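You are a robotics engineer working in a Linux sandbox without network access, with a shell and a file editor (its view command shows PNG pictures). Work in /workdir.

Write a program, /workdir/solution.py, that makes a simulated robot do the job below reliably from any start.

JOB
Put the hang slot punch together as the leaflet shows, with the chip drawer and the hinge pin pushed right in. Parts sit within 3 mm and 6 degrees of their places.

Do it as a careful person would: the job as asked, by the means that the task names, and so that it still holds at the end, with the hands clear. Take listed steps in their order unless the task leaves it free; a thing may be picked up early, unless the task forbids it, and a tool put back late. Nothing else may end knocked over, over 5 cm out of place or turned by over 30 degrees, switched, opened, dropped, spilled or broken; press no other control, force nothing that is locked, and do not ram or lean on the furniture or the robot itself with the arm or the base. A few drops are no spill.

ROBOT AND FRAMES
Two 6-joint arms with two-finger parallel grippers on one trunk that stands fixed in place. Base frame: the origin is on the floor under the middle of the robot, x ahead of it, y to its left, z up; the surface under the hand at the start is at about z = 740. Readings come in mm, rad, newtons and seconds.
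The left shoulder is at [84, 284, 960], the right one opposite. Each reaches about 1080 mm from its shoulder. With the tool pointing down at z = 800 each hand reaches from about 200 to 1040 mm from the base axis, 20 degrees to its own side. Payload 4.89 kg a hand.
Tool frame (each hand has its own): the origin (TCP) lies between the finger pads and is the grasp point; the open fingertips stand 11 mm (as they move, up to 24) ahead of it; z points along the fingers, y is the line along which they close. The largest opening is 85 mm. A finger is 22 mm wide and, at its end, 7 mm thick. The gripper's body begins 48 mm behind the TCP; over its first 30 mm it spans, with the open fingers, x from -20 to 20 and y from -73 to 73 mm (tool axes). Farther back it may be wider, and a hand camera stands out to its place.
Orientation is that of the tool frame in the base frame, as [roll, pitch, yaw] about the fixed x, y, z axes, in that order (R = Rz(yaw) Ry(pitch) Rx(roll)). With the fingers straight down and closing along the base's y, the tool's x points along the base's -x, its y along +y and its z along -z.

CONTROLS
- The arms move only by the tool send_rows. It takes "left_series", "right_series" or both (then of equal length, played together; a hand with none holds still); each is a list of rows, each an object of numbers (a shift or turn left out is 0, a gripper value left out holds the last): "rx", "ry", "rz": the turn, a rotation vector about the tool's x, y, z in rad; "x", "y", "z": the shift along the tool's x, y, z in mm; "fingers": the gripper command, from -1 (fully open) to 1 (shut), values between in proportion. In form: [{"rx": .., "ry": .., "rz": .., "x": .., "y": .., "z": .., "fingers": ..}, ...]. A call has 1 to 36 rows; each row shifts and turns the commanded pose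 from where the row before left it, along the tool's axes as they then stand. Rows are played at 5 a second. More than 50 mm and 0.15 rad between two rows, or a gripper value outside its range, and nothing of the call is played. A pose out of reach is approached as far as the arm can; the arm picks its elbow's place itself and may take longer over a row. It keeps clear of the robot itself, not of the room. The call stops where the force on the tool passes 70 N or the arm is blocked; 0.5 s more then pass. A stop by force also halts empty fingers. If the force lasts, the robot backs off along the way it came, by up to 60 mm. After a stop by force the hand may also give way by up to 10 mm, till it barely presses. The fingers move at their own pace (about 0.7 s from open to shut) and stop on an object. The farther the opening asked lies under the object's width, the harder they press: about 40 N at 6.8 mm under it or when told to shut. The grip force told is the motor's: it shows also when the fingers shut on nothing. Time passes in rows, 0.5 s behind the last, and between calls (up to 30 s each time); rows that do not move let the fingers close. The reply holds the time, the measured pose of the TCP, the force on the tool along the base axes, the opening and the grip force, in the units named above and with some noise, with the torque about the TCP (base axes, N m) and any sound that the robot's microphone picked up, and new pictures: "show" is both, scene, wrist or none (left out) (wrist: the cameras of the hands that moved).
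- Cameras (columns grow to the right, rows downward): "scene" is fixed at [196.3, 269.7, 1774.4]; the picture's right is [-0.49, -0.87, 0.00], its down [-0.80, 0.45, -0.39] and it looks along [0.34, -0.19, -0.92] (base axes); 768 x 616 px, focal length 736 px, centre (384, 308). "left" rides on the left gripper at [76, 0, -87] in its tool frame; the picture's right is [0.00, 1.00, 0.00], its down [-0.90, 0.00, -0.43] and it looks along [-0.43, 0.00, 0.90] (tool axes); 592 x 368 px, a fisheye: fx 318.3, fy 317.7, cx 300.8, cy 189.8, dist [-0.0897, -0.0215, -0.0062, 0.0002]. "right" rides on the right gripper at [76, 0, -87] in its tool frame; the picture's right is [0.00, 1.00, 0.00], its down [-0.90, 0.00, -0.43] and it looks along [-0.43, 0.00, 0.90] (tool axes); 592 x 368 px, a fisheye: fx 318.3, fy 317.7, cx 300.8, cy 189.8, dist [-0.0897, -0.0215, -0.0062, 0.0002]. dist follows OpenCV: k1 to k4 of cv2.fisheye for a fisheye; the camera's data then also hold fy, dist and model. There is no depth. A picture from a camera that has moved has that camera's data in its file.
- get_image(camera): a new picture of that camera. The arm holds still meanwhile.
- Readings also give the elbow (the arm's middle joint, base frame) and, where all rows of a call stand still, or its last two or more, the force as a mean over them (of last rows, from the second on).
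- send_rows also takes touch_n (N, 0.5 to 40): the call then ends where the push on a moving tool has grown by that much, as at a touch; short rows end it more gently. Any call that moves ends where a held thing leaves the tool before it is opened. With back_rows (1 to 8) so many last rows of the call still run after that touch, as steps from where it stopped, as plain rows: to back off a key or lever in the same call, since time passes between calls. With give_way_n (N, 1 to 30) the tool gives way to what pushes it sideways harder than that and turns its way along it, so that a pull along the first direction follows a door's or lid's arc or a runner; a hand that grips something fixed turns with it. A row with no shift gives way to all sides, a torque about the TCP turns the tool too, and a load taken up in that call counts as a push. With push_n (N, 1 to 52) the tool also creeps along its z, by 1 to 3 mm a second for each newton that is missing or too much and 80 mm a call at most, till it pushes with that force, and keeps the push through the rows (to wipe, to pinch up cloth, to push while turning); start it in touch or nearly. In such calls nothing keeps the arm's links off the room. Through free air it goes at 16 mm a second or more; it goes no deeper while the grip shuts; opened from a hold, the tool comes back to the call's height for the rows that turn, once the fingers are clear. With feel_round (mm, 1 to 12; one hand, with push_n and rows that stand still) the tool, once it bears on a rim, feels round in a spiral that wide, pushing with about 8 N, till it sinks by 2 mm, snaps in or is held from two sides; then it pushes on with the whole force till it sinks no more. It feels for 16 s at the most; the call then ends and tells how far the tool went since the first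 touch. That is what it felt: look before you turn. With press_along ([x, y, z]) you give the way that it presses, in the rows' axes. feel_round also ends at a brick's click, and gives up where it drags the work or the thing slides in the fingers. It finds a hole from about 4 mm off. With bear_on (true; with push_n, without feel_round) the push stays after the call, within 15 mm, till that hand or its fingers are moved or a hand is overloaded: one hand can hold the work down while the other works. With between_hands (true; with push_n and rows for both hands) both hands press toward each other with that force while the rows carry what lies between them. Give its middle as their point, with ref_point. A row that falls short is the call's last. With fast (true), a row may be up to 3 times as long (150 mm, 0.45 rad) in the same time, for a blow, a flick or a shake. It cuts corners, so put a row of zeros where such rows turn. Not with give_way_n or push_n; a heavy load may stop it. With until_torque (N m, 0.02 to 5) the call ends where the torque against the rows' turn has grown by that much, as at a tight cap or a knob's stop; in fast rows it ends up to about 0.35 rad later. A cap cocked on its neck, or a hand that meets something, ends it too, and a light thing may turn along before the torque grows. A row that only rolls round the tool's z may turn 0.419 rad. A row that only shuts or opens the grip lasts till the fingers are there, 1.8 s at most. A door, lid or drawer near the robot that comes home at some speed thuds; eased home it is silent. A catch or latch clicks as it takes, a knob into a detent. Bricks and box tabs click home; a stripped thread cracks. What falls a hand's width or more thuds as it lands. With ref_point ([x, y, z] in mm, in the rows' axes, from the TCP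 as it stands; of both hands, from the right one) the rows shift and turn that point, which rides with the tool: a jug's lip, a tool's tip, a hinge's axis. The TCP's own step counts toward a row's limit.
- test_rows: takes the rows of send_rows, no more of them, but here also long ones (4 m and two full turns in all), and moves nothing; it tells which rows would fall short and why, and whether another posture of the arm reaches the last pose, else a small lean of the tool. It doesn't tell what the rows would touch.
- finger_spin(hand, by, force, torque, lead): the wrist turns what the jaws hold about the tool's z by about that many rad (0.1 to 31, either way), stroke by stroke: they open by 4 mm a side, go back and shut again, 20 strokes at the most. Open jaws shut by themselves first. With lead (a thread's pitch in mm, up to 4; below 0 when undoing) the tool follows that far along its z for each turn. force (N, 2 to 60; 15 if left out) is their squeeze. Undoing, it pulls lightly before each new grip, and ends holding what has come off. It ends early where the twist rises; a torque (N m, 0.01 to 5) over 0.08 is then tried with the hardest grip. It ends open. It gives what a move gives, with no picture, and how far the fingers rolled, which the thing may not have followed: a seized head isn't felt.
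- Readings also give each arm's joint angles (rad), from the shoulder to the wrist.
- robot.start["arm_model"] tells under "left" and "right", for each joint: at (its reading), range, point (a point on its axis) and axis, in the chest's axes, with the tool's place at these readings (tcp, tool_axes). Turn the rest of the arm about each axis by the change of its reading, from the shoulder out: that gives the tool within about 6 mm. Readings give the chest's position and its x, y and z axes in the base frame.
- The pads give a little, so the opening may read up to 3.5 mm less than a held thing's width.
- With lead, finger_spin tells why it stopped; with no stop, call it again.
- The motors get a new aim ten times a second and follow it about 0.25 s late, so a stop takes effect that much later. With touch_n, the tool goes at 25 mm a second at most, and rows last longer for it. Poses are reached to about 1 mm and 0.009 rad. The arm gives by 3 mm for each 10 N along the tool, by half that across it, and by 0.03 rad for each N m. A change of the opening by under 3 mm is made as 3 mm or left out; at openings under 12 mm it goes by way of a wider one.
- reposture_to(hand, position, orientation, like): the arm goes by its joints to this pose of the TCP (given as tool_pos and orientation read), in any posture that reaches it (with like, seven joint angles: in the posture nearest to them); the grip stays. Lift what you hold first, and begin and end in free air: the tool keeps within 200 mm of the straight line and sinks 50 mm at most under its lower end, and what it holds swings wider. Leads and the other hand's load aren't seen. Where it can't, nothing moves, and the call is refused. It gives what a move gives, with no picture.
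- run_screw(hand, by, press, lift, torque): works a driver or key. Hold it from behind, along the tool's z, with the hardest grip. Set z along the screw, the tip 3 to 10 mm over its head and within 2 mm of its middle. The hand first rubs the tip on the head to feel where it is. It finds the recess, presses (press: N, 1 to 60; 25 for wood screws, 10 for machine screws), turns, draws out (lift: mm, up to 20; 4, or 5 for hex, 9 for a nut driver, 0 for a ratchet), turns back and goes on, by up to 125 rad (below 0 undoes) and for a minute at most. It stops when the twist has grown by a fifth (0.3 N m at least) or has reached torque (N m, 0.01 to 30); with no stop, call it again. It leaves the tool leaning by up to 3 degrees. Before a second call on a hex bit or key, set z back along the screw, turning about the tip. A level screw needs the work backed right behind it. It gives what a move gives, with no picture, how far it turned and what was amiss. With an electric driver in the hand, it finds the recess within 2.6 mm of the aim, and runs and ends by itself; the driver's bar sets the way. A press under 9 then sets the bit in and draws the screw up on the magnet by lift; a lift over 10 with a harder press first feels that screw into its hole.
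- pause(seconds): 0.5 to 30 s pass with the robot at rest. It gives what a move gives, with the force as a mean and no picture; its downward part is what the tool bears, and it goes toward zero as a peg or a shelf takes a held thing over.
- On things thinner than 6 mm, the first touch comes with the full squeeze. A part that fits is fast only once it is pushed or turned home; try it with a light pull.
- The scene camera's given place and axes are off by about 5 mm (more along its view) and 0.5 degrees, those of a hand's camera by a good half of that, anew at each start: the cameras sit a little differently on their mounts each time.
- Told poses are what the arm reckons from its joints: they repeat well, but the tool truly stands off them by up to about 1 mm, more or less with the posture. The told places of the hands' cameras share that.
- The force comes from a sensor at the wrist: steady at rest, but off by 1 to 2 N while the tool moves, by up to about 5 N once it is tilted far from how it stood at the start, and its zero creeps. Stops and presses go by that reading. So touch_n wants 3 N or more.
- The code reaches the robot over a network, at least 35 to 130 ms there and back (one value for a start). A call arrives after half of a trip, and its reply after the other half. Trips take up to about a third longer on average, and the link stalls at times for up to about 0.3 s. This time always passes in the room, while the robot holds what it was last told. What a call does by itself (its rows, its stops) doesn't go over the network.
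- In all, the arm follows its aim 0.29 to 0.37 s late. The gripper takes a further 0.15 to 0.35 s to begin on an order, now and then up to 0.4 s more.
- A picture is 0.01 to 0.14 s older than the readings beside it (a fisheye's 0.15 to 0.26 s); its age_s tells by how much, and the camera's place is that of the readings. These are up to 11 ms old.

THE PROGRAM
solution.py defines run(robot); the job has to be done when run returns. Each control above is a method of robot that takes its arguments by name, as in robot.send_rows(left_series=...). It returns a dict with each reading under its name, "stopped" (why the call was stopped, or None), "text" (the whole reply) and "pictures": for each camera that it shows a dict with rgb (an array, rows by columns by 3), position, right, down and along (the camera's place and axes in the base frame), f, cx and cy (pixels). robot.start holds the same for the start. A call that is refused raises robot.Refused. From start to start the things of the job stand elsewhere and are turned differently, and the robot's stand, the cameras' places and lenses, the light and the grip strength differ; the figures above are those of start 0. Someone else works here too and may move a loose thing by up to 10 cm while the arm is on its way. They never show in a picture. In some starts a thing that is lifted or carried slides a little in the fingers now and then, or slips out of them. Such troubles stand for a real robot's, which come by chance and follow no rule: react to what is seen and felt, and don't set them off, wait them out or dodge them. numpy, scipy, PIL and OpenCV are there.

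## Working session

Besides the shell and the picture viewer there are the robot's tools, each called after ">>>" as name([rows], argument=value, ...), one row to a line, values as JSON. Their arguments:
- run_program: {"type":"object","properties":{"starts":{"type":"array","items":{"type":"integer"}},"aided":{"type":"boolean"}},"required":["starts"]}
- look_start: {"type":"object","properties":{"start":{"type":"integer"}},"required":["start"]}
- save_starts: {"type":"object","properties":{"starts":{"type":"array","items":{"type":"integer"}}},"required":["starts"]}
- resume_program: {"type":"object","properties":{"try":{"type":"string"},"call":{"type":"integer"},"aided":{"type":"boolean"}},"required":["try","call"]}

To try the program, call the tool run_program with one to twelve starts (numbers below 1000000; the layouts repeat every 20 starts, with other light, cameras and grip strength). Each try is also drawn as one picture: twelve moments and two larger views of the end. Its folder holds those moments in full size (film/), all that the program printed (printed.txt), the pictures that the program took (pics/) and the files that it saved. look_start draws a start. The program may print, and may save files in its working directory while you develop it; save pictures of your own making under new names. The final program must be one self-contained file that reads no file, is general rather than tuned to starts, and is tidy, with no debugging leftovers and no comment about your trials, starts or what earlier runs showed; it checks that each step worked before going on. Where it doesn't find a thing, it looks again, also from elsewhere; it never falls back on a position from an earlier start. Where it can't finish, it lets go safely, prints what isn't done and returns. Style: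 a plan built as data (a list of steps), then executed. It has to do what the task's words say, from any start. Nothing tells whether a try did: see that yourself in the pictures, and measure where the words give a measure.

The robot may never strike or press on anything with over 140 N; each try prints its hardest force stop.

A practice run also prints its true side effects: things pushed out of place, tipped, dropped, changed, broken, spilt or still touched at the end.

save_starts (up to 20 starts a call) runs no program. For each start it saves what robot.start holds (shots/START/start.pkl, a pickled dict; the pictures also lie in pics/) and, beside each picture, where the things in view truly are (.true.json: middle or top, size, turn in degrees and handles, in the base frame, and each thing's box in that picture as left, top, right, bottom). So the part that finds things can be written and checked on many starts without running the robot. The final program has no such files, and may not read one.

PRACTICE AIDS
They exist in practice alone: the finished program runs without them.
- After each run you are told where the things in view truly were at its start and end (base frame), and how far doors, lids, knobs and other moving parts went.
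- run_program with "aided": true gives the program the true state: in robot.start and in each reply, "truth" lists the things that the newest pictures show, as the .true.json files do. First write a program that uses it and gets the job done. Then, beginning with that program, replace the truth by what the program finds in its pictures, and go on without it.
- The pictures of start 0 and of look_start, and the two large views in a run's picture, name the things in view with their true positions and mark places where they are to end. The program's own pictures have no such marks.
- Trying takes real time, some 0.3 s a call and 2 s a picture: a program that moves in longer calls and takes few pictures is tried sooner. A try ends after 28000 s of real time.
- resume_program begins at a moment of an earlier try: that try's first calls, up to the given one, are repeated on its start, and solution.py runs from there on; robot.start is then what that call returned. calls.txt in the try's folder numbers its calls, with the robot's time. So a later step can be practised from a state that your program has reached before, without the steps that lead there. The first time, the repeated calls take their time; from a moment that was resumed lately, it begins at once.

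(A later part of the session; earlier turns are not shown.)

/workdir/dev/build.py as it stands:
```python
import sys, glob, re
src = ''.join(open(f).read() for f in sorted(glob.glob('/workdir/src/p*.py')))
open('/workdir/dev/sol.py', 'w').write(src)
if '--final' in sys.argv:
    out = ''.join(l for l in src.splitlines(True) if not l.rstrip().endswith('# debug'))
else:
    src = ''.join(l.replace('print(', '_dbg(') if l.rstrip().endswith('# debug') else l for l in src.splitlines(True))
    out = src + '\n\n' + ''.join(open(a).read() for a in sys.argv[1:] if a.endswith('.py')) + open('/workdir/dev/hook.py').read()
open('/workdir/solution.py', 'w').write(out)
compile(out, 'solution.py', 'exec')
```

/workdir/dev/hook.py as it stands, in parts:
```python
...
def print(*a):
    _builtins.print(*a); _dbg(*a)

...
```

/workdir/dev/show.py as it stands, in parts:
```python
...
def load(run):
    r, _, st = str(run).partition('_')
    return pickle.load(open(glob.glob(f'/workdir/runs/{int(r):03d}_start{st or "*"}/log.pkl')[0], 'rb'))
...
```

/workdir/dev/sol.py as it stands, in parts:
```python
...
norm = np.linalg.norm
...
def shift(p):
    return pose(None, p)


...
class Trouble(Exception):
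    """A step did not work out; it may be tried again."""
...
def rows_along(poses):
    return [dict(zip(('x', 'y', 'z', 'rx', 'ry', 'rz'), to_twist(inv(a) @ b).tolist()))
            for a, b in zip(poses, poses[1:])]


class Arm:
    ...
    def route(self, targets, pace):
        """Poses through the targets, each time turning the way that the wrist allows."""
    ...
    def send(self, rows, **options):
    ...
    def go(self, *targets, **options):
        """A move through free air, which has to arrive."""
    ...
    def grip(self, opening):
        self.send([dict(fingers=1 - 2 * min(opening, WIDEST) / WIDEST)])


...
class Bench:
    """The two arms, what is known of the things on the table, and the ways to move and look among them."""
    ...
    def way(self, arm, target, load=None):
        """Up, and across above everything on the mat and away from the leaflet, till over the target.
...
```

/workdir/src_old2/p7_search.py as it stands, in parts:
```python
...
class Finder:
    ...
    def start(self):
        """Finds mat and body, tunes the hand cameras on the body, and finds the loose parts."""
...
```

```bash
cd /workdir; for s in 1 4 7 9 12 18; do echo "== $s"; grep "^.[0-9]*. \(pick\|grip\|felt\|found die\|set down\|cycle\)\|!! stop" runs/023_start$s/debug.txt | grep -v "got it" | sed 's/the commanded pose is now the measured one//; s/stopped in //; s/(left hand)//' | awk '/found die/{printf "%s F z=%s up=%s %s %s\n",$1,$7,$8,$9,$10; next} {print}' | cut -c1-130 | head -42; done | cut -c1-125 > tmp/o.txt; wc tmp/o.txt; sed -n 1,90p tmp/o.txt
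```

```text
  247  3791 19553 tmp/o.txt
== 1
[63] F z=754.9] up=[ 0.002 -0.006
[66] pick left [394.  153.4 771. ] [-0.01  0.    0.  ] 0 (-13, 0, 2) 77 moved [0.4 0.3 0.2] [0.64 0.67 0.62]
[71] grip 56.8 25.0 [ 0.  -0.1  0.3] [-0.192 -0.    -0.146  0.    -0.005 -0.   ]
[72] set down die plate [491.40578391 313.87341136 745.3145948 ] 6.0
[83] F z=747.6] up=[-0.02 -0.004 1.
[86] pick left [492.1 313.8 766.4] [-0.01  0.02  0.  ] 0 (-13, 0, 2) 77 moved [ 0.4  0.  -0.1] [0.79 0.87 0.8 ]
[92] felt down [-0.3  0.2  2. ] 63.2 [0.6 0.3 1.1] row 9 : the force on the tool changed by as much as was asked; the command
[93] grip 57.2 25.3 [-0.8 -0.5  4.3] [ 0.15  -0.    -0.8    0.    -0.002 -0.   ]
[94]    !! row 10 : the held thing left the tool; 
[94] cycle 1 carrying: the left arm was stopped: row 10 : the held thing left the tool; 
[109] F z=760.1] up=[-0.521 -0.004 0.854]
[112] pick left [464.4 228.  775.6] [-0.    0.34  0.  ] 0 (-13, 0, 2) 77 moved [-0.  -0.4  0.5] [0.77 0.83 0.75]
[118] grip 56.8 24.7 [ 0.7 -0.5  0.6] [ 0.705 -0.    -0.647  0.     0.001 -0.   ]
[134] F z=754.7] up=[0.005 0.001 1.
[137] pick left [417.5 133.6 773.7] [ 0.   -0.01  0.  ] 13 (-13, 0, 2) 77 moved [ 0.1  0.2 -0. ] [0.69 0.71 0.67]
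[144] felt down [0.7 0.4 2.1] 63.6 [ 0.8 -0.6  1.8] row 9 : the force on the tool changed by as much as was asked; the comman
[145] grip 56.8 25.2 [-0.3  0.3  4.7] [-0.786 -0.    -0.777  0.     0.001 -0.   ]
[146] set down die plate [501.40578391 273.87341136 745.3145948 ] 0.1
[157] F z=747.3] up=[-0.012 -0.007 1.
[160] pick left [502.3 273.3 766. ] [-0.01  0.01  0.  ] 0 (-13, 0, 2) 77 moved [-0.1 -0.2 -0.3] [0.81 0.87 0.81]
[166] felt down [-0.6 -0.1  1.5] 63.2 [0.7 0.  0.9] row 6 : the force on the tool changed by as much as was asked; the comman
[167] grip 56.8 25.4 [ 0.2 -0.5  3.6] [ 0.384  0.    -0.01   0.     0.001 -0.   ]
[183] F z=753.5] up=[-0.003 0.214 0.977]
[187] pick left [376.8 113.7 768.8] [0.1 0.  0. ] -90 (-13, 0, 2) 74 moved [ 0.1  0.4 -0.4] [0.7  0.74 0.72]
[194] felt down [-0.4 -0.3  2.7] 60.4 [0.5 0.8 0.8] row 9 : the force on the tool changed by as much as was asked; the comman
[195] grip 54.0 25.8 [-0.7  0.1  3.9] [ 0.276  0.    -1.754  0.    -0.005 -0.   ]
[196] set down die plate [501.40578391 273.87341136 745.3145948 ] 7.2
[207] F z=746.7] up=[ 0.006 -0.005
[210] pick left [500.9 273.1 766.5] [-0. -0.  0.] 90 (-13, 0, 2) 77 moved [-0.3  0.5  0.1] [0.69 0.68 0.8 ]
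[216] felt down [ 0.4 -1.4  2.2] 63.6 [0.7 1.  3.7] None
[217] grip 56.8 24.7 [-1.7  0.3  8.2] [-0.79   0.    -0.956  0.     0.006 -0.   ]
[233] F z=752.3] up=[-0.001 0.178 0.984]
[236] pick left [400.4 119.6 772. ] [ 0.17 -0.07  0.  ] -25 (-13, 0, 2) 77 moved [-0.1  0.1 -0.1] [0.59 0.59 0.67]
[242] felt down [-0.5  0.3  1.5] 63.2 [-0.1  0.   0.9] row 9 : the force on the tool changed by as much as was asked; the com
[243] grip 56.8 24.9 [-0.7 -0.8  3.6] [ 0.594 -0.    -0.384  0.    -0.004 -0.   ]
[244] set down die plate [501.40578391 273.87341136 745.3145948 ] 0.2
[256] F z=747.3] up=[-0.009 -0.002 1.
[259] pick left [500.7 273.2 766.2] [-0.    0.01  0.  ] 0 (-13, 0, 2) 77 moved [ 0.4  0.1 -0. ] [0.83 0.85 0.81]
[266] felt down [ 1.  -0.1  2.1] 63.6 [0.8 0.2 1.1] row 10 : the force on the tool changed by as much as was asked; the comma
[267] grip 56.8 26.8 [-3.2  0.2  6.3] [-1.21   0.    -0.853  0.    -0.002  0.   ]
[268] set down die plate [501.40578391 273.87341136 745.3145948 ] 0.1
[279] F z=747.2] up=[-0.001 0.004 1.
== 4
[63] F z=755.2] up=[ 0.006 -0.004
[66] pick left [393.5 154.8 771.4] [-0.   -0.01  0.  ] 0 (-13, 0, 2) 77 moved [0.2 0.1 0.2] [0.68 0.68 0.79]
[70] grip 56.8 21.2 [ 0.2 -0.3 -0.2] [-0.141  0.    -1.085  0.     0.001 -0.   ]
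[71] set down die plate [552.0330547  283.63328879 745.57617621] 9.1
[82] F z=747.5] up=[-0.009 -0.002 1.
[85] pick left [550.7 283.2 766.5] [-0.    0.01  0.  ] 0 (-13, 0, 2) 77 moved [ 0.1 -0.1  0. ] [0.83 0.91 0.91]
[92] felt down [0.7 0.1 2.6] 63.1 [1.3 0.4 0.9] row 11 : the force on the tool changed by as much as was asked; the commanded
[93] grip 57.3 21.8 [-0.4  0.4  3.6] [-0.808  0.    -1.435  0.    -0.001 -0.   ]
[95]    !! row 16 : the held thing left the tool; 
[95] cycle 1 carrying: the left arm was stopped: row 16 : the held thing left the tool; 
[110] F z=752.7] up=[ 0.017 -0.176
[114] pick left [395.6 191.4 768.7] [-0.18 -0.    0.  ] 85 (-13, 0, 2) 74 moved [-0.4 -0.  -0.4] [0.83 0.82 0.79]
[120] felt down [-0.4  1.2  2.1] 60.3 [0.9 0.7 1.9] row 10 : the force on the tool changed by as much as was asked; the comma
[121] grip 54.0 21.4 [0.7 1.6 4.1] [ 0.595 -0.    -0.774  0.     0.004 -0.   ]
[122] set down die plate [552.0330547  283.63328879 745.57617621] 7.6
[133] F z=747.8] up=[-0.002 -0.004 1.
[136] pick left [551.7 283.1 766.1] [-0.    0.01  0.  ] -90 (-13, 0, 2) 77 moved [0.3 0.4 0. ] [0.74 0.73 0.74]
[142] felt down [ 0.2 -0.8  2.1] 63.1 [0.7 0.3 1.1] row 10 : the force on the tool changed by as much as was asked; the comma
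[143] grip 57.3 21.5 [2.4 0.5 4.6] [-0.37  -0.    -0.951  0.    -0.005 -0.   ]
[159] F z=753.7] up=[ 0.068 -0.153
[163] pick left [377.9 183.3 771.5] [-0.12  0.09  0.  ] -25 (-2, 0, 2) 77 moved [ 0.3 -0.1 -0.1] [0.72 0.69 0.62]
[169] felt down [ 1.9 -0.2  2.5] 63.6 [2.7 0.2 2.6] None
[170] grip 56.8 22.7 [-0.4  3.2  6.8] [-3.004  0.    -1.885  0.    -0.005 -0.   ]
[171] set down die plate [552.0330547  283.63328879 745.57617621] 4.2
[182] F z=747.5] up=[-0.001 -0.001 1.
[185] pick left [550.4 283.1 766.4] [-0.  0.  0.] 0 (-13, 0, 2) 77 moved [ 0.1  0.  -0. ] [0.83 0.87 0.88]
[191] felt down [ 0.6 -0.4  2.5] 63.1 [0.6 0.6 0.2] row 10 : the force on the tool changed by as much as was asked; the comma
[192] grip 57.3 21.6 [-0.7  0.9  3.7] [-0.71   0.    -1.118  0.     0.    -0.   ]
[208] F z=752.6] up=[0.01 0.185 0.983]
[213] pick left [383.7 112.5 769.9] [0.39 0.   0.  ] -89 (-13, 0, 2) 74 moved [0.4 0.1 0.3] [0.64 0.7  0.74]
[219] felt down [ 1.2 -2.8  3.2] 60.8 [-0.4 -0.9  1.4] None
[220] grip 54.0 22.9 [-2.  -1.7  6.7] [-1.737  0.    -1.752 -0.    -0.009 -0.   ]
[221] set down die plate [552.0330547  283.63328879 745.57617621] 6.5
[232] F z=747.5] up=[0. 0.008 1.
[235] pick left [550.3 282.4 766.3] [0. 0. 0.] 90 (-13, 0, 2) 77 moved [-0.1 -0.1 -0.1] [0.89 0.88 0.84]
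[240] felt down [-0.  -0.2  2.6] 63.1 [1.2 0.7 0.6] row 10 : the force on the tool changed by as much as was asked; the comma
[241] grip 57.3 22.0 [-0.6  0.2  3.4] [-0.189 -0.    -0.984 -0.     0.001 -0.   ]
[257] F z=753.3] up=[-0.16 0.05 0.986]
[262] pick left [386.9 130.6 769.8] [0.08 0.26 0.  ] -7 (-13, 0, 2) 77 moved [-0.1 -0.3 -0. ] [0.78 0.77 0.72]
[269] felt down [1.2 0.6 2.4] 63.6 [0.1 0.5 0.9] row 11 : the force on the tool changed by as much as was asked; the commande
[270] grip 56.8 21.3 [-0.1 -1.   3. ] [-1.307 -0.    -1.492 -0.     0.009 -0.   ]
[271] set down die plate [552.0330547  283.63328879 745.57617621] 5.5
== 7
[62] F z=755.4] up=[ 0.005 -0.
[65] pick left [444.3 204.5 771.5] [ 0.   -0.01  0.  ] 0 (-13, 0, 2) 77 moved [0.1 0.2 0.1] [0.69 0.7  0.8 ]
[71] grip 56.8 24.7 [-0.1  0.1  0.2] [ 0.05  -0.     0.426 -0.     0.001 -0.   ]
```

```bash
cd /workdir; sed -n 91,247p tmp/o.txt | grep -B3 -A1 '!!\|missed\|cannot\|==' | cut -c1-112 | sed 's/: the force on the tool.*//'
```

```text
[92] felt down [-0.1 -0.3  2.4] 63.2 [-0.1 -0.6  1.4] row 11 
[93] grip 57.1 25.3 [-1.3 -0.4  4.8] [-0.074  0.    -1.076 -0.    -0.    -0.   ]
[109] F z=752.2] up=[-0.003 -0.182 0.983]
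[109] cycle 2 the fingers cannot get at the die plate
[116] F z=752.6] up=[ 0. -0.182
--
[126] felt down [-0.2  0.8  1.8] 63.5 [-0.1  0.2  0.5] row 10 
[127] grip 56.8 25.1 [0.  0.3 2. ] [ 0.418 -0.    -1.105  0.    -0.001 -0.   ]
[128] set down die plate [611.59003282 354.30670863 745.81281551] 0.0
[129]    !! row 6 : the held thing left the tool; 
[129] cycle 2 the left arm was stopped: row 6 : the held thing left the tool; 
--
[153] felt down [ 0.4 -0.1  1.8] 63.5 [0.8 0.4 0.8] row 8 
[154] grip 56.8 25.1 [0.9 2.  2.4] [-0.212  0.    -0.931 -0.    -0.006 -0.   ]
[155] set down die plate [611.59003282 354.30670863 745.81281551] 0.3
[156]    !! row 5 : the held thing left the tool; 
[156] cycle 2 the left arm was stopped: row 5 : the held thing left the tool; 
--
[181] felt down [-0.1 -0.3  1.8] 63.2 [-0.2 -1.5  0.8] row 9 
[182] grip 57.1 25.5 [1.7 0.8 2.2] [-0.008 -0.    -0.795  0.    -0.004 -0.   ]
[183] set down die plate [611.59003282 354.30670863 745.81281551] 0.2
[184]    !! row 11 : the held thing left the tool; 
[184] cycle 2 the left arm was stopped: row 11 : the held thing left the tool; 
== 9
[62] F z=755.5] up=[ 0.005 -0.004
--
[85] pick left [472.6 313.9 766. ] [-0.  0.  0.] 0 (-13, 0, 2) 77 moved [ 0.6  0.1 -0. ] [0.86 0.88 0.86]
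[92] felt down [-1.1  0.6  2.1] 63.2 [-0.3  0.3  0. ] row 9 
[93] grip 56.7 25.3 [-1.6  0.4  4. ] [ 0.767 -0.    -0.982  0.     0.001 -0.   ]
[94]    !! row 11 : the held thing left the tool; 
[94] cycle 1 carrying: the left arm was stopped: row 11 : the held thing left the tool; 
--
[143] felt down [1.1 0.6 1.6] 63.2 [0.2 0.2 0.7] row 7 
[144] grip 56.7 24.1 [-1.2  1.1  3.3] [-1.464 -0.    -1.087 -0.    -0.004 -0.   ]
[145] set down die plate [471.24184422 312.82993583 745.55751725] 0.6
[146]    !! row 5 : the held thing left the tool; 
[146] cycle 3 carrying: the left arm was stopped: row 5 : the held thing left the tool; 
--
[267] pick left [472.  312.6 766.2] [0. 0. 0.] 0 (-13, 0, 2) 77 moved [0.2 0.1 0. ] [0.77 0.86 0.84]
[273] felt down [ 0.5 -0.5  2.4] 63.2 [ 0.4 -0.1  0.6] row 9 
[274] grip 56.7 25.2 [-1.4 -0.3  4. ] [-0.832  0.    -0.955 -0.     0.005 -0.   ]
== 12
[63] F z=755.3] up=[ 0.001 -0.001
--
[87] pick left [582.9 333.4 766.3] [0. 0. 0.] -1 (-13, 0, 2) 77 moved [ 0.1  0.3 -0. ] [0.88 0.92 0.89]
[93] felt down [-0.4  0.2  2.2] 63.2 [-0.6 -0.5  1.5] row 10 
[94] grip 57.4 40.2 [ 0.2 -0.6  3.7] [ 0.053 -0.    -0.972 -0.    -0.    -0.   ]
[95]    !! row 4 : the held thing left the tool; 
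[95] cycle 1 carrying: the left arm was stopped: row 4 : the held thing left the tool; 
--
[216] pick left [391.4 271.3 766.9] [-0.01 -0.09  0.  ] 3 (-24, 0, 2) 77 moved [-0.2  0.1 -0.6] [0.81 0.62 0.79]
[223] felt down [-0.1  0.1  1.4] 63.2 [-0.1  0.9  3.1] row 9 
[224] grip 57.4 38.6 [-1.4  1.3  5.3] [ 0.216 -0.    -0.304  0.    -0.001  0.   ]
[225]    !! row 9 : the held thing left the tool; 
[225] cycle 5 carrying: the left arm was stopped: row 9 : the held thing left the tool; 
--
[266] pick left [582.5 250.4 765.8] [0. 0. 0.] 0 (-13, 0, 2) 77 moved [ 0.3 -0.3 -0.4] [0.82 0.89 0.93]
[272] felt down [ 0.  -0.2  1.8] 63.2 [ 0.4 -0.4  1.9] row 8 
[273] grip 57.4 39.5 [-1.1 -0.5  5.1] [-0.031  0.    -0.333 -0.    -0.002 -0.   ]
== 18
[63] F z=755.5] up=[ 0.004 -0.001
```

```bash
cd /workdir; cat dev/calls.py dev/moves.py; python3 dev/calls.py 23_1 91 95; python3 dev/calls.py 23_4 92 96
```

```text
import sys, pickle, glob, numpy as np
np.set_printoptions(suppress=True, linewidth=200)
r, _, st = sys.argv[1].partition('_')
L=pickle.load(open(glob.glob(f'/workdir/runs/{int(r):03d}_start{st or "*"}/log.pkl')[0],'rb'))
a,b=int(sys.argv[2]),int(sys.argv[3])
for i,(n,kw,r) in enumerate(L['calls'],1):
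    if a<=i<=b:
        if n=='get_image': print(i,'img',kw.get('camera')); continue
        if n=='test_rows': print(i,'test'); continue
        arms=[k[:-7] for k in kw if k.endswith('_series')] or [kw.get('hand','left')]
        for arm in arms:
            rows=kw.get(arm+'_series',[])
            print(i,arm[0],len(rows),{k:v for k,v in kw.items() if not k.endswith('_series')},'t',r['t'],r[arm+'_tool_pos'],r[arm+'_orientation'],'F',r[arm+'_wrist_force'],'w',r[arm+'_grip_width'],r[arm+'_grip_force'],'| oF',r[('left' if arm=='right' else 'right')+'_wrist_force'],(r['stopped'] or '')[:110])
"""moves.py RUN [name]: when did things truly move (from the truth in picture replies)"""
import sys; sys.path.insert(0,'/workdir/dev')
from show import *
L=load(sys.argv[1]); last={}
for i,(n,kw,r) in enumerate(L['calls'],1):
    for t in r.get('truth') or []:
        if len(sys.argv)>2 and sys.argv[2] not in t['name']: continue
        k=t['name']; c=np.array(t['centre']); h=last.setdefault(k,[])
        if not any(norm(c-p)<1.8 for p,_ in h[-(3 if 'spring' in k else 1):]):
            print(i,k,c,t.get('yaw'),t.get('tilt'),'(prev seen at call',h[-1][1] if h else None,')'); h.append([c,i])
        else:
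            for e in h:
                if norm(c-e[0])<1.8: e[1]=i
91 l 1 {} t 155.7 [492.3, 314.0, 766.7] [-3.14, -0.017, 3.131] F [0.1, -0.3, 0.1] w 63.2 0.0 | oF [0.9, 0.0, 0.0] 
92 l 10 {'touch_n': 4} t 158.1 [492.3, 314.0, 764.4] [-3.14, -0.017, 3.131] F [0.6, 0.3, 1.1] w 63.2 0.3 | oF [0.8, -0.1, -0.2] stopped in row 9 (left hand): the force on the tool changed by as much as was asked; the commanded pose now li
93 l 1 {} t 159.4 [492.2, 313.8, 765.6] [-3.141, -0.017, 3.131] F [-0.8, -0.5, 4.3] w 57.2 25.3 | oF [1.0, 0.0, -0.4] 
94 l 13 {} t 161.9 [434.3, 182.2, 859.0] [3.142, -0.004, 3.017] F [0.0, -0.2, 0.0] w 47.2 0.0 | oF [1.3, 0.3, -0.5] stopped in row 10 (left hand): the held thing left the tool; the commanded pose is now the measured one
95 l 1 {} t 163.3 [434.2, 182.0, 859.1] [-3.14, -0.004, 3.017] F [0.2, 0.1, -0.2] w 77.2 0.1 | oF [1.5, 0.5, -0.3] 
92 l 12 {'touch_n': 4} t 165.9 [550.0, 283.3, 763.9] [3.14, -0.009, 3.131] F [1.3, 0.4, 0.9] w 63.1 0.2 | oF [-0.4, -0.5, -0.4] stopped in row 11 (left hand): the force on the tool changed by as much as was asked; the commanded pose now l
93 l 1 {} t 167.2 [549.9, 283.0, 765.1] [3.138, -0.009, 3.131] F [-0.4, 0.4, 3.6] w 57.3 21.8 | oF [-0.6, -0.5, -0.7] 
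94 l 12 {} t 170.4 [394.3, 187.2, 857.8] [3.14, -0.005, 3.082] F [1.1, 0.4, -1.0] w 57.3 21.5 | oF [-0.7, -0.8, -0.3] 
95 l 16 {'touch_n': 10} t 174.2 [394.8, 187.3, 788.1] [3.138, -0.005, 3.082] F [0.6, 0.1, 0.4] w 47.2 0.0 | oF [-0.5, -0.4, -0.4] stopped in row 16 (left hand): the held thing left the tool; the commanded pose is now the measured one
96 l 1 {} t 175.8 [394.8, 187.3, 788.2] [3.138, -0.005, 3.082] F [0.7, 0.1, 0.5] w 77.1 0.2 | oF [-0.6, -0.5, -0.2] 
```

```bash
cd /workdir; grep -v "cover\|likely\|^.[0-9]*.     [a-z]" runs/023_start7/debug.txt | sed -n 12,70p | cut -c1-170; python3 dev/moves.py 23_7 die
```

```text
[83] found die plate [613.8 355.3 747.5] [0.001 0.003 1.   ] 0 [0.89 0.92] 0.89
[84]    grasp cost 18.0
[86] pick left [613.9 355.5 766.6] [ 0. -0.  0.] 0 (-13, 0, 2) 77 moved [0.1 0.2 0.1] [0.89 0.92 0.91]
[92] felt down [-0.1 -0.3  2.4] 63.2 [-0.1 -0.6  1.4] stopped in row 11 (left hand): the force on the tool changed by as much as was asked; the commanded pose now lies on
[93] grip 57.1 25.3 [-1.3 -0.4  4.8] [-0.074  0.    -1.076 -0.    -0.    -0.   ]
[93] cycle 1 got it at attempt 0
[109] found die plate [434.3 229.1 752.2] [-0.003 -0.182  0.983] -23 [0.83 0.78] 0.8
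[109]    grasp cost inf
[109]    grasp cost inf
[109]    grasp cost inf
[109]    grasp cost inf
[109] cycle 2 the fingers cannot get at the die plate
[109] == clearing the left hand
[110] == clearing the right hand
[116] found die plate [433.7 228.9 752.6] [ 0.    -0.182  0.983] -23 [0.78 0.71] 0.72
[116]    grasp cost inf
[116]    grasp cost inf
[117]    grasp cost 187.9
[119] pick left [436.  232.3 772.3] [-0.17  0.07  0.  ] -23 (-13, 0, 2) 77 moved [ 0.9  0.  -0.1] [0.78 0.7  0.77]
[126] felt down [-0.2  0.8  1.8] 63.5 [-0.1  0.2  0.5] stopped in row 10 (left hand): the force on the tool changed by as much as was asked; the commanded pose now lies o
[127] grip 56.8 25.1 [0.  0.3 2. ] [ 0.418 -0.    -1.105  0.    -0.001 -0.   ]
[128] set down die plate [611.59003282 354.30670863 745.81281551] 0.0
[129]    !! stopped in row 6 (left hand): the held thing left the tool; the commanded pose is now the measured one
[129] cycle 2 the left arm was stopped: stopped in row 6 (left hand): the held thing left the tool; the commanded pose is now the measured one
[131] == clearing the left hand
[132] == clearing the right hand
[144] found die plate [432.7 226.7 752.6] [ 0.002 -0.185  0.983] -22 [0.62 0.77] 0.66
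[144]    grasp cost inf
[144]    grasp cost inf
[145]    grasp cost 187.9
[147] pick left [434.4 230.5 772.5] [-0.18  0.07  0.  ] -22 (-13, 0, 2) 77 moved [0.3 0.4 0.1] [0.62 0.77 0.74]
[153] felt down [ 0.4 -0.1  1.8] 63.5 [0.8 0.4 0.8] stopped in row 8 (left hand): the force on the tool changed by as much as was asked; the commanded pose now lies on th
[154] grip 56.8 25.1 [0.9 2.  2.4] [-0.212  0.    -0.931 -0.    -0.006 -0.   ]
[155] set down die plate [611.59003282 354.30670863 745.81281551] 0.3
[156]    !! stopped in row 5 (left hand): the held thing left the tool; the commanded pose is now the measured one
[156] cycle 2 the left arm was stopped: stopped in row 5 (left hand): the held thing left the tool; the commanded pose is now the measured one
[158] == clearing the left hand
[159] == clearing the right hand
[171] found die plate [432.1 225.3 752.9] [ 0.001 -0.197  0.98 ] -20 [0.86 0.8 ] 0.82
[171]    grasp cost inf
[171]    grasp cost inf
[172]    grasp cost 188.2
[174] pick left [433.9 229.  772.7] [-0.18  0.07  0.  ] -20 (-13, 0, 2) 77 moved [ 0.5 -0.  -0. ] [0.86 0.8  0.72]
[181] felt down [-0.1 -0.3  1.8] 63.2 [-0.2 -1.5  0.8] stopped in row 9 (left hand): the force on the tool changed by as much as was asked; the commanded pose now lies on
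[182] grip 57.1 25.5 [1.7 0.8 2.2] [-0.008 -0.    -0.795  0.    -0.004 -0.   ]
[183] set down die plate [611.59003282 354.30670863 745.81281551] 0.2
[184]    !! stopped in row 11 (left hand): the held thing left the tool; the commanded pose is now the measured one
[184] cycle 2 the left arm was stopped: stopped in row 11 (left hand): the held thing left the tool; the commanded pose is now the measured one
[186] == clearing the left hand
[187] == clearing the right hand
[187] cpu 88 pictures 42
1 die plate [444. 204. 756.] -90.0 0 (prev seen at call None )
73 die plate [613. 354. 843.] -90.0 3 (prev seen at call 72 )
74 die plate [614. 355. 756.] -90.0 3 (prev seen at call 73 )
75 die plate [614. 355. 751.] -90.0 3 (prev seen at call 74 )
76 die plate [614. 355. 748.] -90.0 0 (prev seen at call 75 )
94 die plate [434. 229. 840.] -113.0 0 (prev seen at call 93 )
95 die plate [434. 229. 770.] -113.0 0 (prev seen at call 94 )
96 die plate [434. 229. 753.] -113.0 11 (prev seen at call 95 )
129 die plate [432. 227. 754.] -112.0 11 (prev seen at call 128 )
156 die plate [432. 225. 754.] -110.0 12 (prev seen at call 155 )
184 die plate [533. 303. 758.] -90.0 22 (prev seen at call 183 )
```

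```bash
cd /workdir; for r in 016 017 019 020 021 022; do for d in runs/${r}_start*; do p=$(grep -c "\] grip " $d/debug.txt); l=$(grep -c "!!.*left the tool" $d/debug.txt); if [ $l -gt 0 ]; then echo -n "${d#runs/0}:$l/$p "; grep -B6 "!!.*left the tool" $d/debug.txt | grep "\] grip " | awk '{printf "w%s ",$3}'; echo; fi; done; done; cat runs/0{16,17,19,20,21,22}_start*/debug.txt | grep -c "\] grip "
```

```text
16_start122:4/12 w21.8 w57.0 w57.0 w10.7 
17_start133:3/11 w13.7 w14.0 w14.0 
17_start134:2/10 w56.0 w13.9 
17_start135:1/10 w56.9 
17_start136:3/7 w56.0 w22.0 w22.0 
17_start141:2/11 w21.9 w57.1 
17_start143:1/9 w57.1 
19_start149:1/9 w13.7 
19_start150:1/10 w10.7 
19_start152:2/10 w56.8 w56.0 
20_start163:2/12 w56.7 w14.0 
20_start166:3/12 w56.9 w46.1 w13.7 
20_start170:1/9 w11.2 
21_start173:4/13 w22.1 w56.8 w57.1 w11.6 
21_start175:3/12 w21.9 w56.1 w56.1 
21_start178:1/9 w22.0 
21_start180:1/10 w11.7 
22_start184:3/10 w22.0 w56.8 
22_start185:1/10 w56.0 
22_start189:1/9 w13.6 
22_start190:1/9 w57.4 
22_start193:3/11 w57.3 w56.8 w56.8 
22_start220:3/11 w57.2 w56.0 w13.5 
642
```

>>> run_program(starts=[121,123,125,126,128,130], aided=true)

```text
start 121: the program ran to its end; ended at 699 s after 345 calls; force stops 0; side effects: none; picture: runs/024_start121/film.png
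truly, at the start (base frame, mm): chip drawer middle [319.0, -259.0, 754.0], turned 151.0 degrees; die plate middle [394.0, 154.0, 756.0], turned -90.0 degrees; guide block middle [508.0, 154.0, 757.0], turned -90.0 degrees; return spring middle [348.0, 336.0, 754.0], turned 14.0 degrees; return spring middle [550.0, 311.0, 754.0], turned -172.0 degrees; punch head middle [574.0, 194.0, 754.0], turned -175.0 degrees; slot punch lever middle [374.0, 4.0, 753.0], turned 118.0 degrees; hinge pin middle [513.0, -337.0, 751.0], turned -106.0 degrees; slot punch body middle [524.0, -16.0, 781.0], turned -90.0 degrees; punch leaflet middle [820.0, 39.0, 873.0], turned -84.0 degrees
truly, at the end (base frame, mm): chip drawer middle [319.0, -259.0, 754.0], turned 151.0 degrees; die plate middle [380.0, 183.0, 753.0], turned -90.0 degrees; guide block middle [508.0, 154.0, 757.0], turned -90.0 degrees; return spring middle [348.0, 336.0, 754.0], turned 14.0 degrees; return spring middle [550.0, 311.0, 754.0], turned -172.0 degrees; punch head middle [574.0, 194.0, 754.0], turned -175.0 degrees; slot punch lever middle [374.0, 4.0, 753.0], turned 118.0 degrees; hinge pin middle [514.0, -337.0, 751.0], turned -105.0 degrees
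cycle 0 got it at attempt 0
cycle 1 got it at attempt 0
cycle 2 got it at attempt 0
cycle 3 the die plate has moved
cycle 3 got it at attempt 1
cycle 4 got it at attempt 0
cycle 5 got it at attempt 0
cycle 6 got it at attempt 0
cycle 7 got it at attempt 0
cpu 141 pictures 67

start 123: the program ran to its end; ended at 702 s after 364 calls; force stops 0; side effects: none; picture: runs/024_start123/film.png
truly, at the start (base frame, mm): chip drawer middle [481.0, -210.0, 754.0], turned -21.0 degrees; die plate middle [444.0, 154.0, 756.0], turned -90.0 degrees; guide block middle [558.0, 154.0, 757.0], turned -90.0 degrees; return spring middle [482.0, 369.0, 754.0], turned -132.0 degrees; return spring middle [369.0, 50.0, 754.0], turned -98.0 degrees; punch head middle [619.0, 79.0, 754.0], turned -19.0 degrees; slot punch lever middle [650.0, -131.0, 753.0], turned -39.0 degrees; hinge pin middle [549.0, -321.0, 751.0], turned -9.0 degrees; punch leaflet middle [847.0, 45.0, 873.0], turned -87.0 degrees; slot punch body middle [574.0, -16.0, 781.0], turned -90.0 degrees
truly, at the end (base frame, mm): chip drawer middle [481.0, -210.0, 754.0], turned -21.0 degrees; die plate middle [433.0, 179.0, 754.0], turned -84.0 degrees; guide block middle [558.0, 154.0, 757.0], turned -90.0 degrees; return spring middle [482.0, 369.0, 754.0], turned -132.0 degrees; return spring middle [369.0, 50.0, 754.0], turned -98.0 degrees; punch head middle [619.0, 79.0, 754.0], turned -19.0 degrees; slot punch lever middle [650.0, -131.0, 753.0], turned -39.0 degrees; hinge pin middle [549.0, -320.0, 751.0], turned -8.0 degrees
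cycle 0 got it at attempt 0
cycle 1 got it at attempt 0
cycle 2 got it at attempt 0
cycle 3 got it at attempt 0
cycle 4 got it at attempt 0
cycle 5 got it at attempt 0
cycle 6 got it at attempt 0
cycle 7 got it at attempt 0
cpu 143 pictures 72

start 125: the program ran to its end; ended at 505 s after 278 calls; force stops 0; side effects: none; picture: runs/024_start125/film.png
truly, at the start (base frame, mm): chip drawer middle [496.0, -114.0, 754.0], turned -116.0 degrees; die plate middle [494.0, 254.0, 756.0], turned -90.0 degrees; guide block middle [608.0, 254.0, 757.0], turned -90.0 degrees; return spring middle [418.0, 107.0, 754.0], turned -39.0 degrees; return spring middle [683.0, 382.0, 754.0], turned -68.0 degrees; punch head middle [588.0, 492.0, 753.0], turned -66.0 degrees; slot punch lever middle [634.0, -120.0, 761.0], turned 179.0 degrees; hinge pin middle [585.0, -268.0, 751.0], turned 126.0 degrees; slot punch body middle [624.0, 84.0, 781.0], turned -90.0 degrees; grey work mat middle [582.0, 84.0, 755.0], turned -90.0 degrees; punch leaflet middle [901.0, 105.0, 873.0], turned -86.0 degrees
truly, at the end (base frame, mm): chip drawer middle [496.0, -114.0, 754.0], turned -116.0 degrees; die plate middle [484.0, 228.0, 755.0], turned -113.0 degrees; guide block middle [608.0, 254.0, 757.0], turned -90.0 degrees; return spring middle [418.0, 107.0, 754.0], turned -39.0 degrees; return spring middle [683.0, 382.0, 754.0], turned -68.0 degrees; punch head middle [592.0, 504.0, 752.0], turned -69.0 degrees; slot punch lever middle [635.0, -117.0, 761.0], turned -158.0 degrees; hinge pin middle [586.0, -267.0, 751.0], turned 126.0 degrees
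cycle 0 got it at attempt 0
cycle 1 got it at attempt 0
cycle 2 got it at attempt 0
cycle 3 got it at attempt 0
cycle 4 got it at attempt 0
cycle 5 got it at attempt 0
cycle 6 got it at attempt 0
cycle 7 got it at attempt 0
cpu 80 pictures 54

start 126: the program ran to its end; ended at 682 s after 342 calls; force stops 0; side effects: none; picture: runs/024_start126/film.png
truly, at the start (base frame, mm): chip drawer middle [422.0, -22.0, 754.0], turned 96.0 degrees; die plate middle [394.0, 254.0, 756.0], turned -90.0 degrees; guide block middle [508.0, 254.0, 757.0], turned -90.0 degrees; return spring middle [465.0, 256.0, 754.0], turned 8.0 degrees; return spring middle [614.0, 143.0, 754.0], turned -45.0 degrees; punch head middle [309.0, 191.0, 754.0], turned -179.0 degrees; slot punch lever middle [384.0, -332.0, 751.0], turned -76.0 degrees; hinge pin middle [339.0, -111.0, 749.0], turned 176.0 degrees; punch leaflet middle [787.0, 26.0, 873.0], turned -85.0 degrees; slot punch body middle [524.0, 84.0, 781.0], turned -90.0 degrees; grey work mat middle [482.0, 84.0, 755.0], turned -90.0 degrees
truly, at the end (base frame, mm): chip drawer middle [422.0, -22.0, 754.0], turned 95.0 degrees; die plate middle [378.0, 275.0, 753.0], turned -82.0 degrees; guide block middle [508.0, 254.0, 757.0], turned -90.0 degrees; return spring middle [465.0, 256.0, 754.0], turned 8.0 degrees; return spring middle [614.0, 143.0, 754.0], turned -45.0 degrees; punch head middle [300.0, 185.0, 751.0], turned -174.0 degrees; slot punch lever middle [384.0, -336.0, 750.0], turned -74.0 degrees; hinge pin middle [340.0, -111.0, 749.0], turned 176.0 degrees
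cycle 0 got it at attempt 0
cycle 1 got it at attempt 0
cycle 2 got it at attempt 0
cycle 3 got it at attempt 0
cycle 4 got it at attempt 0
cycle 5 got it at attempt 0
cycle 6 got it at attempt 0
cycle 7 got it at attempt 0
cpu 139 pictures 63

start 128: the program ran to its end; ended at 605 s after 322 calls; force stops 0; side effects: none; picture: runs/024_start128/film.png
truly, at the start (base frame, mm): chip drawer middle [394.0, -137.0, 754.0], turned -144.0 degrees; die plate middle [344.0, 154.0, 756.0], turned -90.0 degrees; guide block middle [458.0, 154.0, 757.0], turned -90.0 degrees; return spring middle [264.0, 157.0, 754.0], turned 43.0 degrees; return spring middle [372.0, 3.0, 754.0], turned 100.0 degrees; punch head middle [581.0, 83.0, 754.0], turned -131.0 degrees; slot punch lever middle [563.0, -149.0, 753.0], turned -171.0 degrees; hinge pin middle [391.0, -284.0, 751.0], turned 137.0 degrees; punch leaflet middle [759.0, 1.0, 873.0], turned -95.0 degrees; slot punch body middle [474.0, -16.0, 781.0], turned -90.0 degrees; grey work mat middle [432.0, -16.0, 755.0], turned -90.0 degrees
truly, at the end (base frame, mm): chip drawer middle [394.0, -137.0, 754.0], turned -144.0 degrees; die plate middle [351.0, 133.0, 756.0], turned -104.0 degrees; guide block middle [458.0, 154.0, 757.0], turned -90.0 degrees; return spring middle [264.0, 157.0, 754.0], turned 43.0 degrees; return spring middle [372.0, 3.0, 754.0], turned 100.0 degrees; punch head middle [581.0, 83.0, 754.0], turned -131.0 degrees; slot punch lever middle [563.0, -149.0, 753.0], turned -171.0 degrees; hinge pin middle [391.0, -283.0, 751.0], turned 137.0 degrees
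cycle 0 got it at attempt 0
cycle 1 got it at attempt 0
cycle 2 got it at attempt 0
cycle 3 got it at attempt 0
cycle 4 got it at attempt 0
cycle 5 got it at attempt 0
cycle 6 got it at attempt 0
cycle 7 got it at attempt 0
cpu 104 pictures 60

start 130: the program ran to its end; ended at 632 s after 332 calls; force stops 0; side effects: none; picture: runs/024_start130/film.png
truly, at the start (base frame, mm): chip drawer middle [405.0, -147.0, 754.0], turned -140.0 degrees; die plate middle [444.0, 254.0, 756.0], turned -90.0 degrees; guide block middle [558.0, 254.0, 757.0], turned -90.0 degrees; return spring middle [541.0, 428.0, 754.0], turned 106.0 degrees; return spring middle [576.0, 186.0, 754.0], turned 128.0 degrees; punch head middle [450.0, 387.0, 765.0], turned -79.0 degrees; slot punch lever middle [442.0, -338.0, 750.0], turned 1.0 degrees; hinge pin middle [602.0, -200.0, 751.0], turned -116.0 degrees; punch leaflet middle [867.0, 19.0, 873.0], turned -103.0 degrees; slot punch body middle [574.0, 84.0, 781.0], turned -90.0 degrees; grey work mat middle [532.0, 84.0, 755.0], turned -90.0 degrees
truly, at the end (base frame, mm): chip drawer middle [405.0, -147.0, 754.0], turned -140.0 degrees; die plate middle [437.0, 225.0, 754.0], turned -108.0 degrees; guide block middle [558.0, 254.0, 757.0], turned -90.0 degrees; return spring middle [541.0, 428.0, 754.0], turned 107.0 degrees; return spring middle [576.0, 186.0, 754.0], turned 128.0 degrees; punch head middle [462.0, 381.0, 766.0], turned -86.0 degrees; slot punch lever middle [442.0, -338.0, 750.0], turned 1.0 degrees; hinge pin middle [602.0, -200.0, 751.0], turned -116.0 degrees
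cycle 0 got it at attempt 0
cycle 1 got it at attempt 0
cycle 2 the left arm was stopped: stopped in row 18 (left hand): the held thing left the tool; the commanded pose is now the measured one
cycle 2 got it at attempt 1
cycle 2 carrying: the left arm was stopped: stopped in row 7 (left hand): the held thing left the tool; the commanded pose is now the measured one
cycle 3 got it at attempt 0
cycle 4 got it at attempt 0
cycle 5 the left arm was stopped: stopped in row 11 (left hand): the held thing left the tool; the commanded pose is now the measured one
cycle 5 got it at attempt 1
cycle 6 got it at attempt 0
cycle 7 got it at attempt 0
cpu 118 pictures 64
```

```bash
cd /workdir; grep "^.[0-9]*. \(pick\|grip\|felt\|found die\|set down\|cycle\)\|!! stop\|cost" runs/024_start130/debug.txt | grep -v "got it" | cut -c1-112 | sed 's/stopped in row.*force on.*//' | grep -B6 '!!'; echo; grep "measure" runs/016_start130/debug.txt | cut -c1-100 | head -20; echo; for s in 121 123 125 126 128 130; do grep "grasp cost" runs/024_start$s/debug.txt | awk '{printf "%s ", $4}'; echo; done
```

```text
[109]    grasp cost inf
[112]    grasp cost 18.0
[114] pick left [434.  219.5 769.5] [ 0.17 -0.01  0.  ] 67 (-13, 0, 2) 74 moved [-0.1  0.2 -0.5] [0.73 0.67 0.78
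[121] felt down [-0.2 -0.5  1.8] 60.5 [0.2 0.1 0.8] 
[122] grip 53.9 18.4 [ 2.4 -0.5  2.3] [ 0.437  0.    -0.568 -0.     0.    -0.   ]
[123] set down die plate [611.31087382 363.087975   745.55303256] 6.7
[124]    !! stopped in row 18 (left hand): the held thing left the tool; the commanded pose is now the measured 
[124] cycle 2 the left arm was stopped: stopped in row 18 (left hand): the held thing left the tool; the command
[139] found die plate [609.7 363.3 747.6] [ 0.002 -0.004  1.   ] -91 [0.73 0.72] 0.73
[140]    grasp cost 17.4
[142] pick left [609.9 363.3 766. ] [-0.01  0.    0.  ] -91 (-13, 0, 2) 77 moved [0.1 0.  0.1] [0.73 0.73 0.79]
[148] felt down [-0.7  1.3  2.1] 63.5 [-0.2 -0.8  2.7] None
[149] grip 56.7 19.2 [-1.6  0.1  6.6] [ 0.621 -0.    -0.745  0.    -0.006 -0.   ]
[150]    !! stopped in row 7 (left hand): the held thing left the tool; the commanded pose is now the measured o
--
[214]    grasp cost inf
[217]    grasp cost 30.9
[219] pick left [426.2 217.5 768.3] [ 0.19 -0.04  0.  ] 80 (-13, 0, 2) 74 moved [ 0.3 -0.2 -0.8] [0.63 0.68 0.71
[226] felt down [-0.4 -0.2  1.9] 60.5 [-0.3 -0.4  0.6] 
[227] grip 53.9 19.6 [0.7 0.  3.8] [ 0.581 -0.    -0.779  0.     0.008 -0.   ]
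[228] set down die plate [611.31087382 373.087975   745.55303256] 6.5
[229]    !! stopped in row 11 (left hand): the held thing left the tool; the commanded pose is now the measured 

[77]   measure [0.53 0.73] slip [-0.531 -1.163  2.522 -0.003 -0.016  0.012] body [0.27 0.67] [572.59
[124]   measure [0.68 0.62] slip [-0.041  0.284  0.137 -0.006  0.002  0.003] body [0.81 0.63] [573.1
[155]   measure [0.8  0.42] slip [-0.033  0.39   0.155  0.    -0.004 -0.004] body [0.82 0.63] [572.6
[190]   measure [0.69 0.54 0.65] slip [0. 0. 0. 0. 0. 0.] body [0.72 0.65] [572.916  86.326 746.002 
[222]   measure [0.64 0.62 0.65] slip [0. 0. 0. 0. 0. 0.] body [0.67 0.62] [572.772  86.431 746.108 
[253]   measure [0.7  0.44] slip [ 0.037  0.545 -0.142  0.005 -0.004  0.001] body [0.81 0.6 ] [572.5
[283]   measure [0.75 0.74] slip [ 1.031 -0.53   0.346 -0.002 -0.006  0.006] body [0.82 0.58] [571.5
[315]   measure [0.45 0.5 ] slip [ 0.58  -0.597  0.246 -0.001  0.009  0.006] body [0.57 0.7 ] [572.0
[319]   measure [0.47 0.5 ] slip [-0.446 -0.184  0.354 -0.    -0.001  0.   ] body [0.56 0.7 ] [572.1

0.0 18.0 inf inf 18.2 21.0 inf inf 60.2 20.2 18.0 inf inf 147.6 21.0 inf inf 47.1 33.0 18.0 
0.0 18.0 inf inf 46.6 84.6 inf inf 46.0 84.6 18.0 inf inf 22.5 84.6 18.1 14.4 
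0.0 14.4 20.3 24.2 14.4 inf inf 39.9 21.0 25.8 18.0 
0.0 14.4 inf inf 66.5 21.0 inf inf 43.0 21.0 14.4 inf inf 30.8 17.4 inf inf 18.1 21.0 18.0 
0.0 14.4 20.6 inf inf 51.9 21.0 14.4 inf inf 20.7 21.0 inf inf 188.3 14.4 14.4 
0.0 18.0 inf inf 18.0 17.4 21.1 18.0 inf inf 30.9 8.0 inf inf 29.4 17.4 18.0 
```

```bash
cd /workdir; cat > tmp/drops.py <<'EOF'
import pickle, glob, numpy as np
for d in sorted(glob.glob('/workdir/runs/0[12]*_start*')):
    r = int(d.split('/')[-1][:3])
    if r < 16 or r > 22 or r == 18: continue
    txt = open(d + '/debug.txt').read()
    if 'left the tool' not in txt: continue
    L = pickle.load(open(d + '/log.pkl', 'rb'))['calls']
    tg = None; out = []
    for i, (n, kw, rep) in enumerate(L):
        if n != 'send_rows': continue
        arm = 'left' if 'left_series' in kw else 'right'
        rows = kw[arm + '_series']
        if len(rows) == 1 and rows[0].get('fingers') == 1: tg = rep['t']; w = rep[arm + '_grip_width']; p0 = np.array(rep[arm + '_tool_pos']); ig = i
        if 'left the tool' in (rep['stopped'] or ''):
            p = np.array(rep[arm + '_tool_pos'])
            out.append(f"w{w:.0f} +{i-ig} {rep['stopped'].split()[3]}/{len(rows)} {rep['t']-tg:.1f}s h{p[2]-p0[2]:.0f} d{np.linalg.norm((p-p0)[:2]):.0f}")
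    print(d[-12:], ' | '.join(out))
EOF
python3 tmp/drops.py
```

```text
016_start122 w22 +1 5/22 1.5s h85 d15 | w57 +1 5/13 1.6s h80 d39 | w57 +1 5/12 1.7s h78 d44 | w11 +1 15/18 3.4s h85 d300
017_start133 w14 +1 5/25 1.5s h87 d1 | w14 +1 7/27 2.0s h88 d29 | w14 +1 5/36 1.6s h99 d1
017_start134 w56 +1 4/30 1.5s h83 d0 | w14 +1 4/20 1.4s h79 d0
017_start135 w57 +1 7/13 1.9s h78 d78
017_start136 w56 +2 6/15 2.2s h85 d34 | w22 +1 6/11 1.7s h83 d54 | w22 +4 22/22 12.3s h30 d2
017_start141 w22 +5 16/23 16.8s h85 d95 | w57 +1 6/13 2.0s h78 d67
017_start143 w57 +1 5/23 1.6s h92 d1
019_start149 w14 +1 27/30 6.0s h88 d264
019_start150 w11 +1 4/18 1.4s h74 d0
019_start152 w57 +1 9/20 2.4s h97 d105 | w56 +1 14/32 3.5s h89 d97
020_start163 w57 +1 9/12 2.5s h77 d134 | w14 +12 2/2 17.2s h52 d173
020_start166 w57 +1 9/12 2.4s h78 d141 | w46 +2 5/21 1.5s h83 d8 | w14 +2 7/10 9.6s h89 d243
020_start170 w11 +1 17/18 4.0s h84 d328
021_start173 w22 +1 22/27 4.9s h109 d200 | w57 +1 5/14 1.5s h84 d1 | w57 +1 6/13 1.8s h85 d45 | w12 +1 14/17 3.2s h86 d267
021_start175 w22 +1 36/36 7.9s h111 d126 | w56 +1 6/33 1.9s h104 d8 | w56 +1 7/32 2.1s h104 d31
021_start178 w22 +1 21/21 4.9s h30 d131
021_start180 w12 +1 9/13 2.4s h85 d117
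022_start184 w22 +2 7/22 6.5s h79 d245 | w57 +1 8/13 2.3s h86 d87 | w0 +0 1/1 0.0s h0 d0
022_start185 w56 +1 5/33 1.7s h103 d3
022_start189 w14 +1 29/30 6.3s h112 d273
022_start190 w57 +1 7/17 2.1s h88 d62
022_start193 w57 +1 7/13 2.0s h86 d53 | w57 +1 5/13 1.7s h85 d8 | w57 +1 8/13 2.2s h84 d78
022_start220 w57 +1 7/10 1.9s h84 d91 | w56 +1 5/36 1.5s h109 d0 | w14 +1 6/16 1.7s h110 d33
```

```bash
cd /workdir; cat > dev/exp_drop.py <<'EOF'
# throw-away stress test: lets carried parts fall on purpose, far more often than they do by themselves
_travel, _DROPS, _RNG = Bench.travel, {}, []
def _dropping(self, arm, target, load=None, opening=None):
    if not _RNG:
        _RNG.append(np.random.default_rng(int(abs(self.robot.start['pictures']['scene']['position'][0]) * 1000)))
    rng = _RNG[0]
    if load is not None and _DROPS.get(load, 0) < 2 and rng.random() < 0.42:
        _DROPS[load] = _DROPS.get(load, 0) + 1
        poses = arm.route([*self.way(arm, target, load), target], 28)
        n = len(poses) - 1
        k = int(rng.integers(4, max(5, min(9, n)))) if rng.random() < 0.35 else int(rng.integers(4, max(5, n + 1)))
        poses = poses[:min(k, n) + 1]
        rows = rows_along(poses)
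        rows[max(0, len(rows) - 3)]['fingers'] = 1 - 2 * min(85, arm.opening + 10) / 85
        cut = max(0, len(rows) - 36)
        for leg in (rows[:cut], rows[cut:]):
            if leg and arm.send(leg):
                arm.aim = arm.tool
                raise Trouble('stopped during an injected drop')
        arm.aim = poses[-1]
        if k < n - 3:
            arm.grip(0)
        else:
            arm.go(shift(40 * Z) @ arm.aim, pace=10)
            arm.grip(0)
        raise Trouble(f'injected drop at {k}/{n}')
    return _travel(self, arm, target, load, opening)
Bench.travel = _dropping
EOF
python3 dev/build.py dev/exp_drop.py
```

```text
(no output)
```

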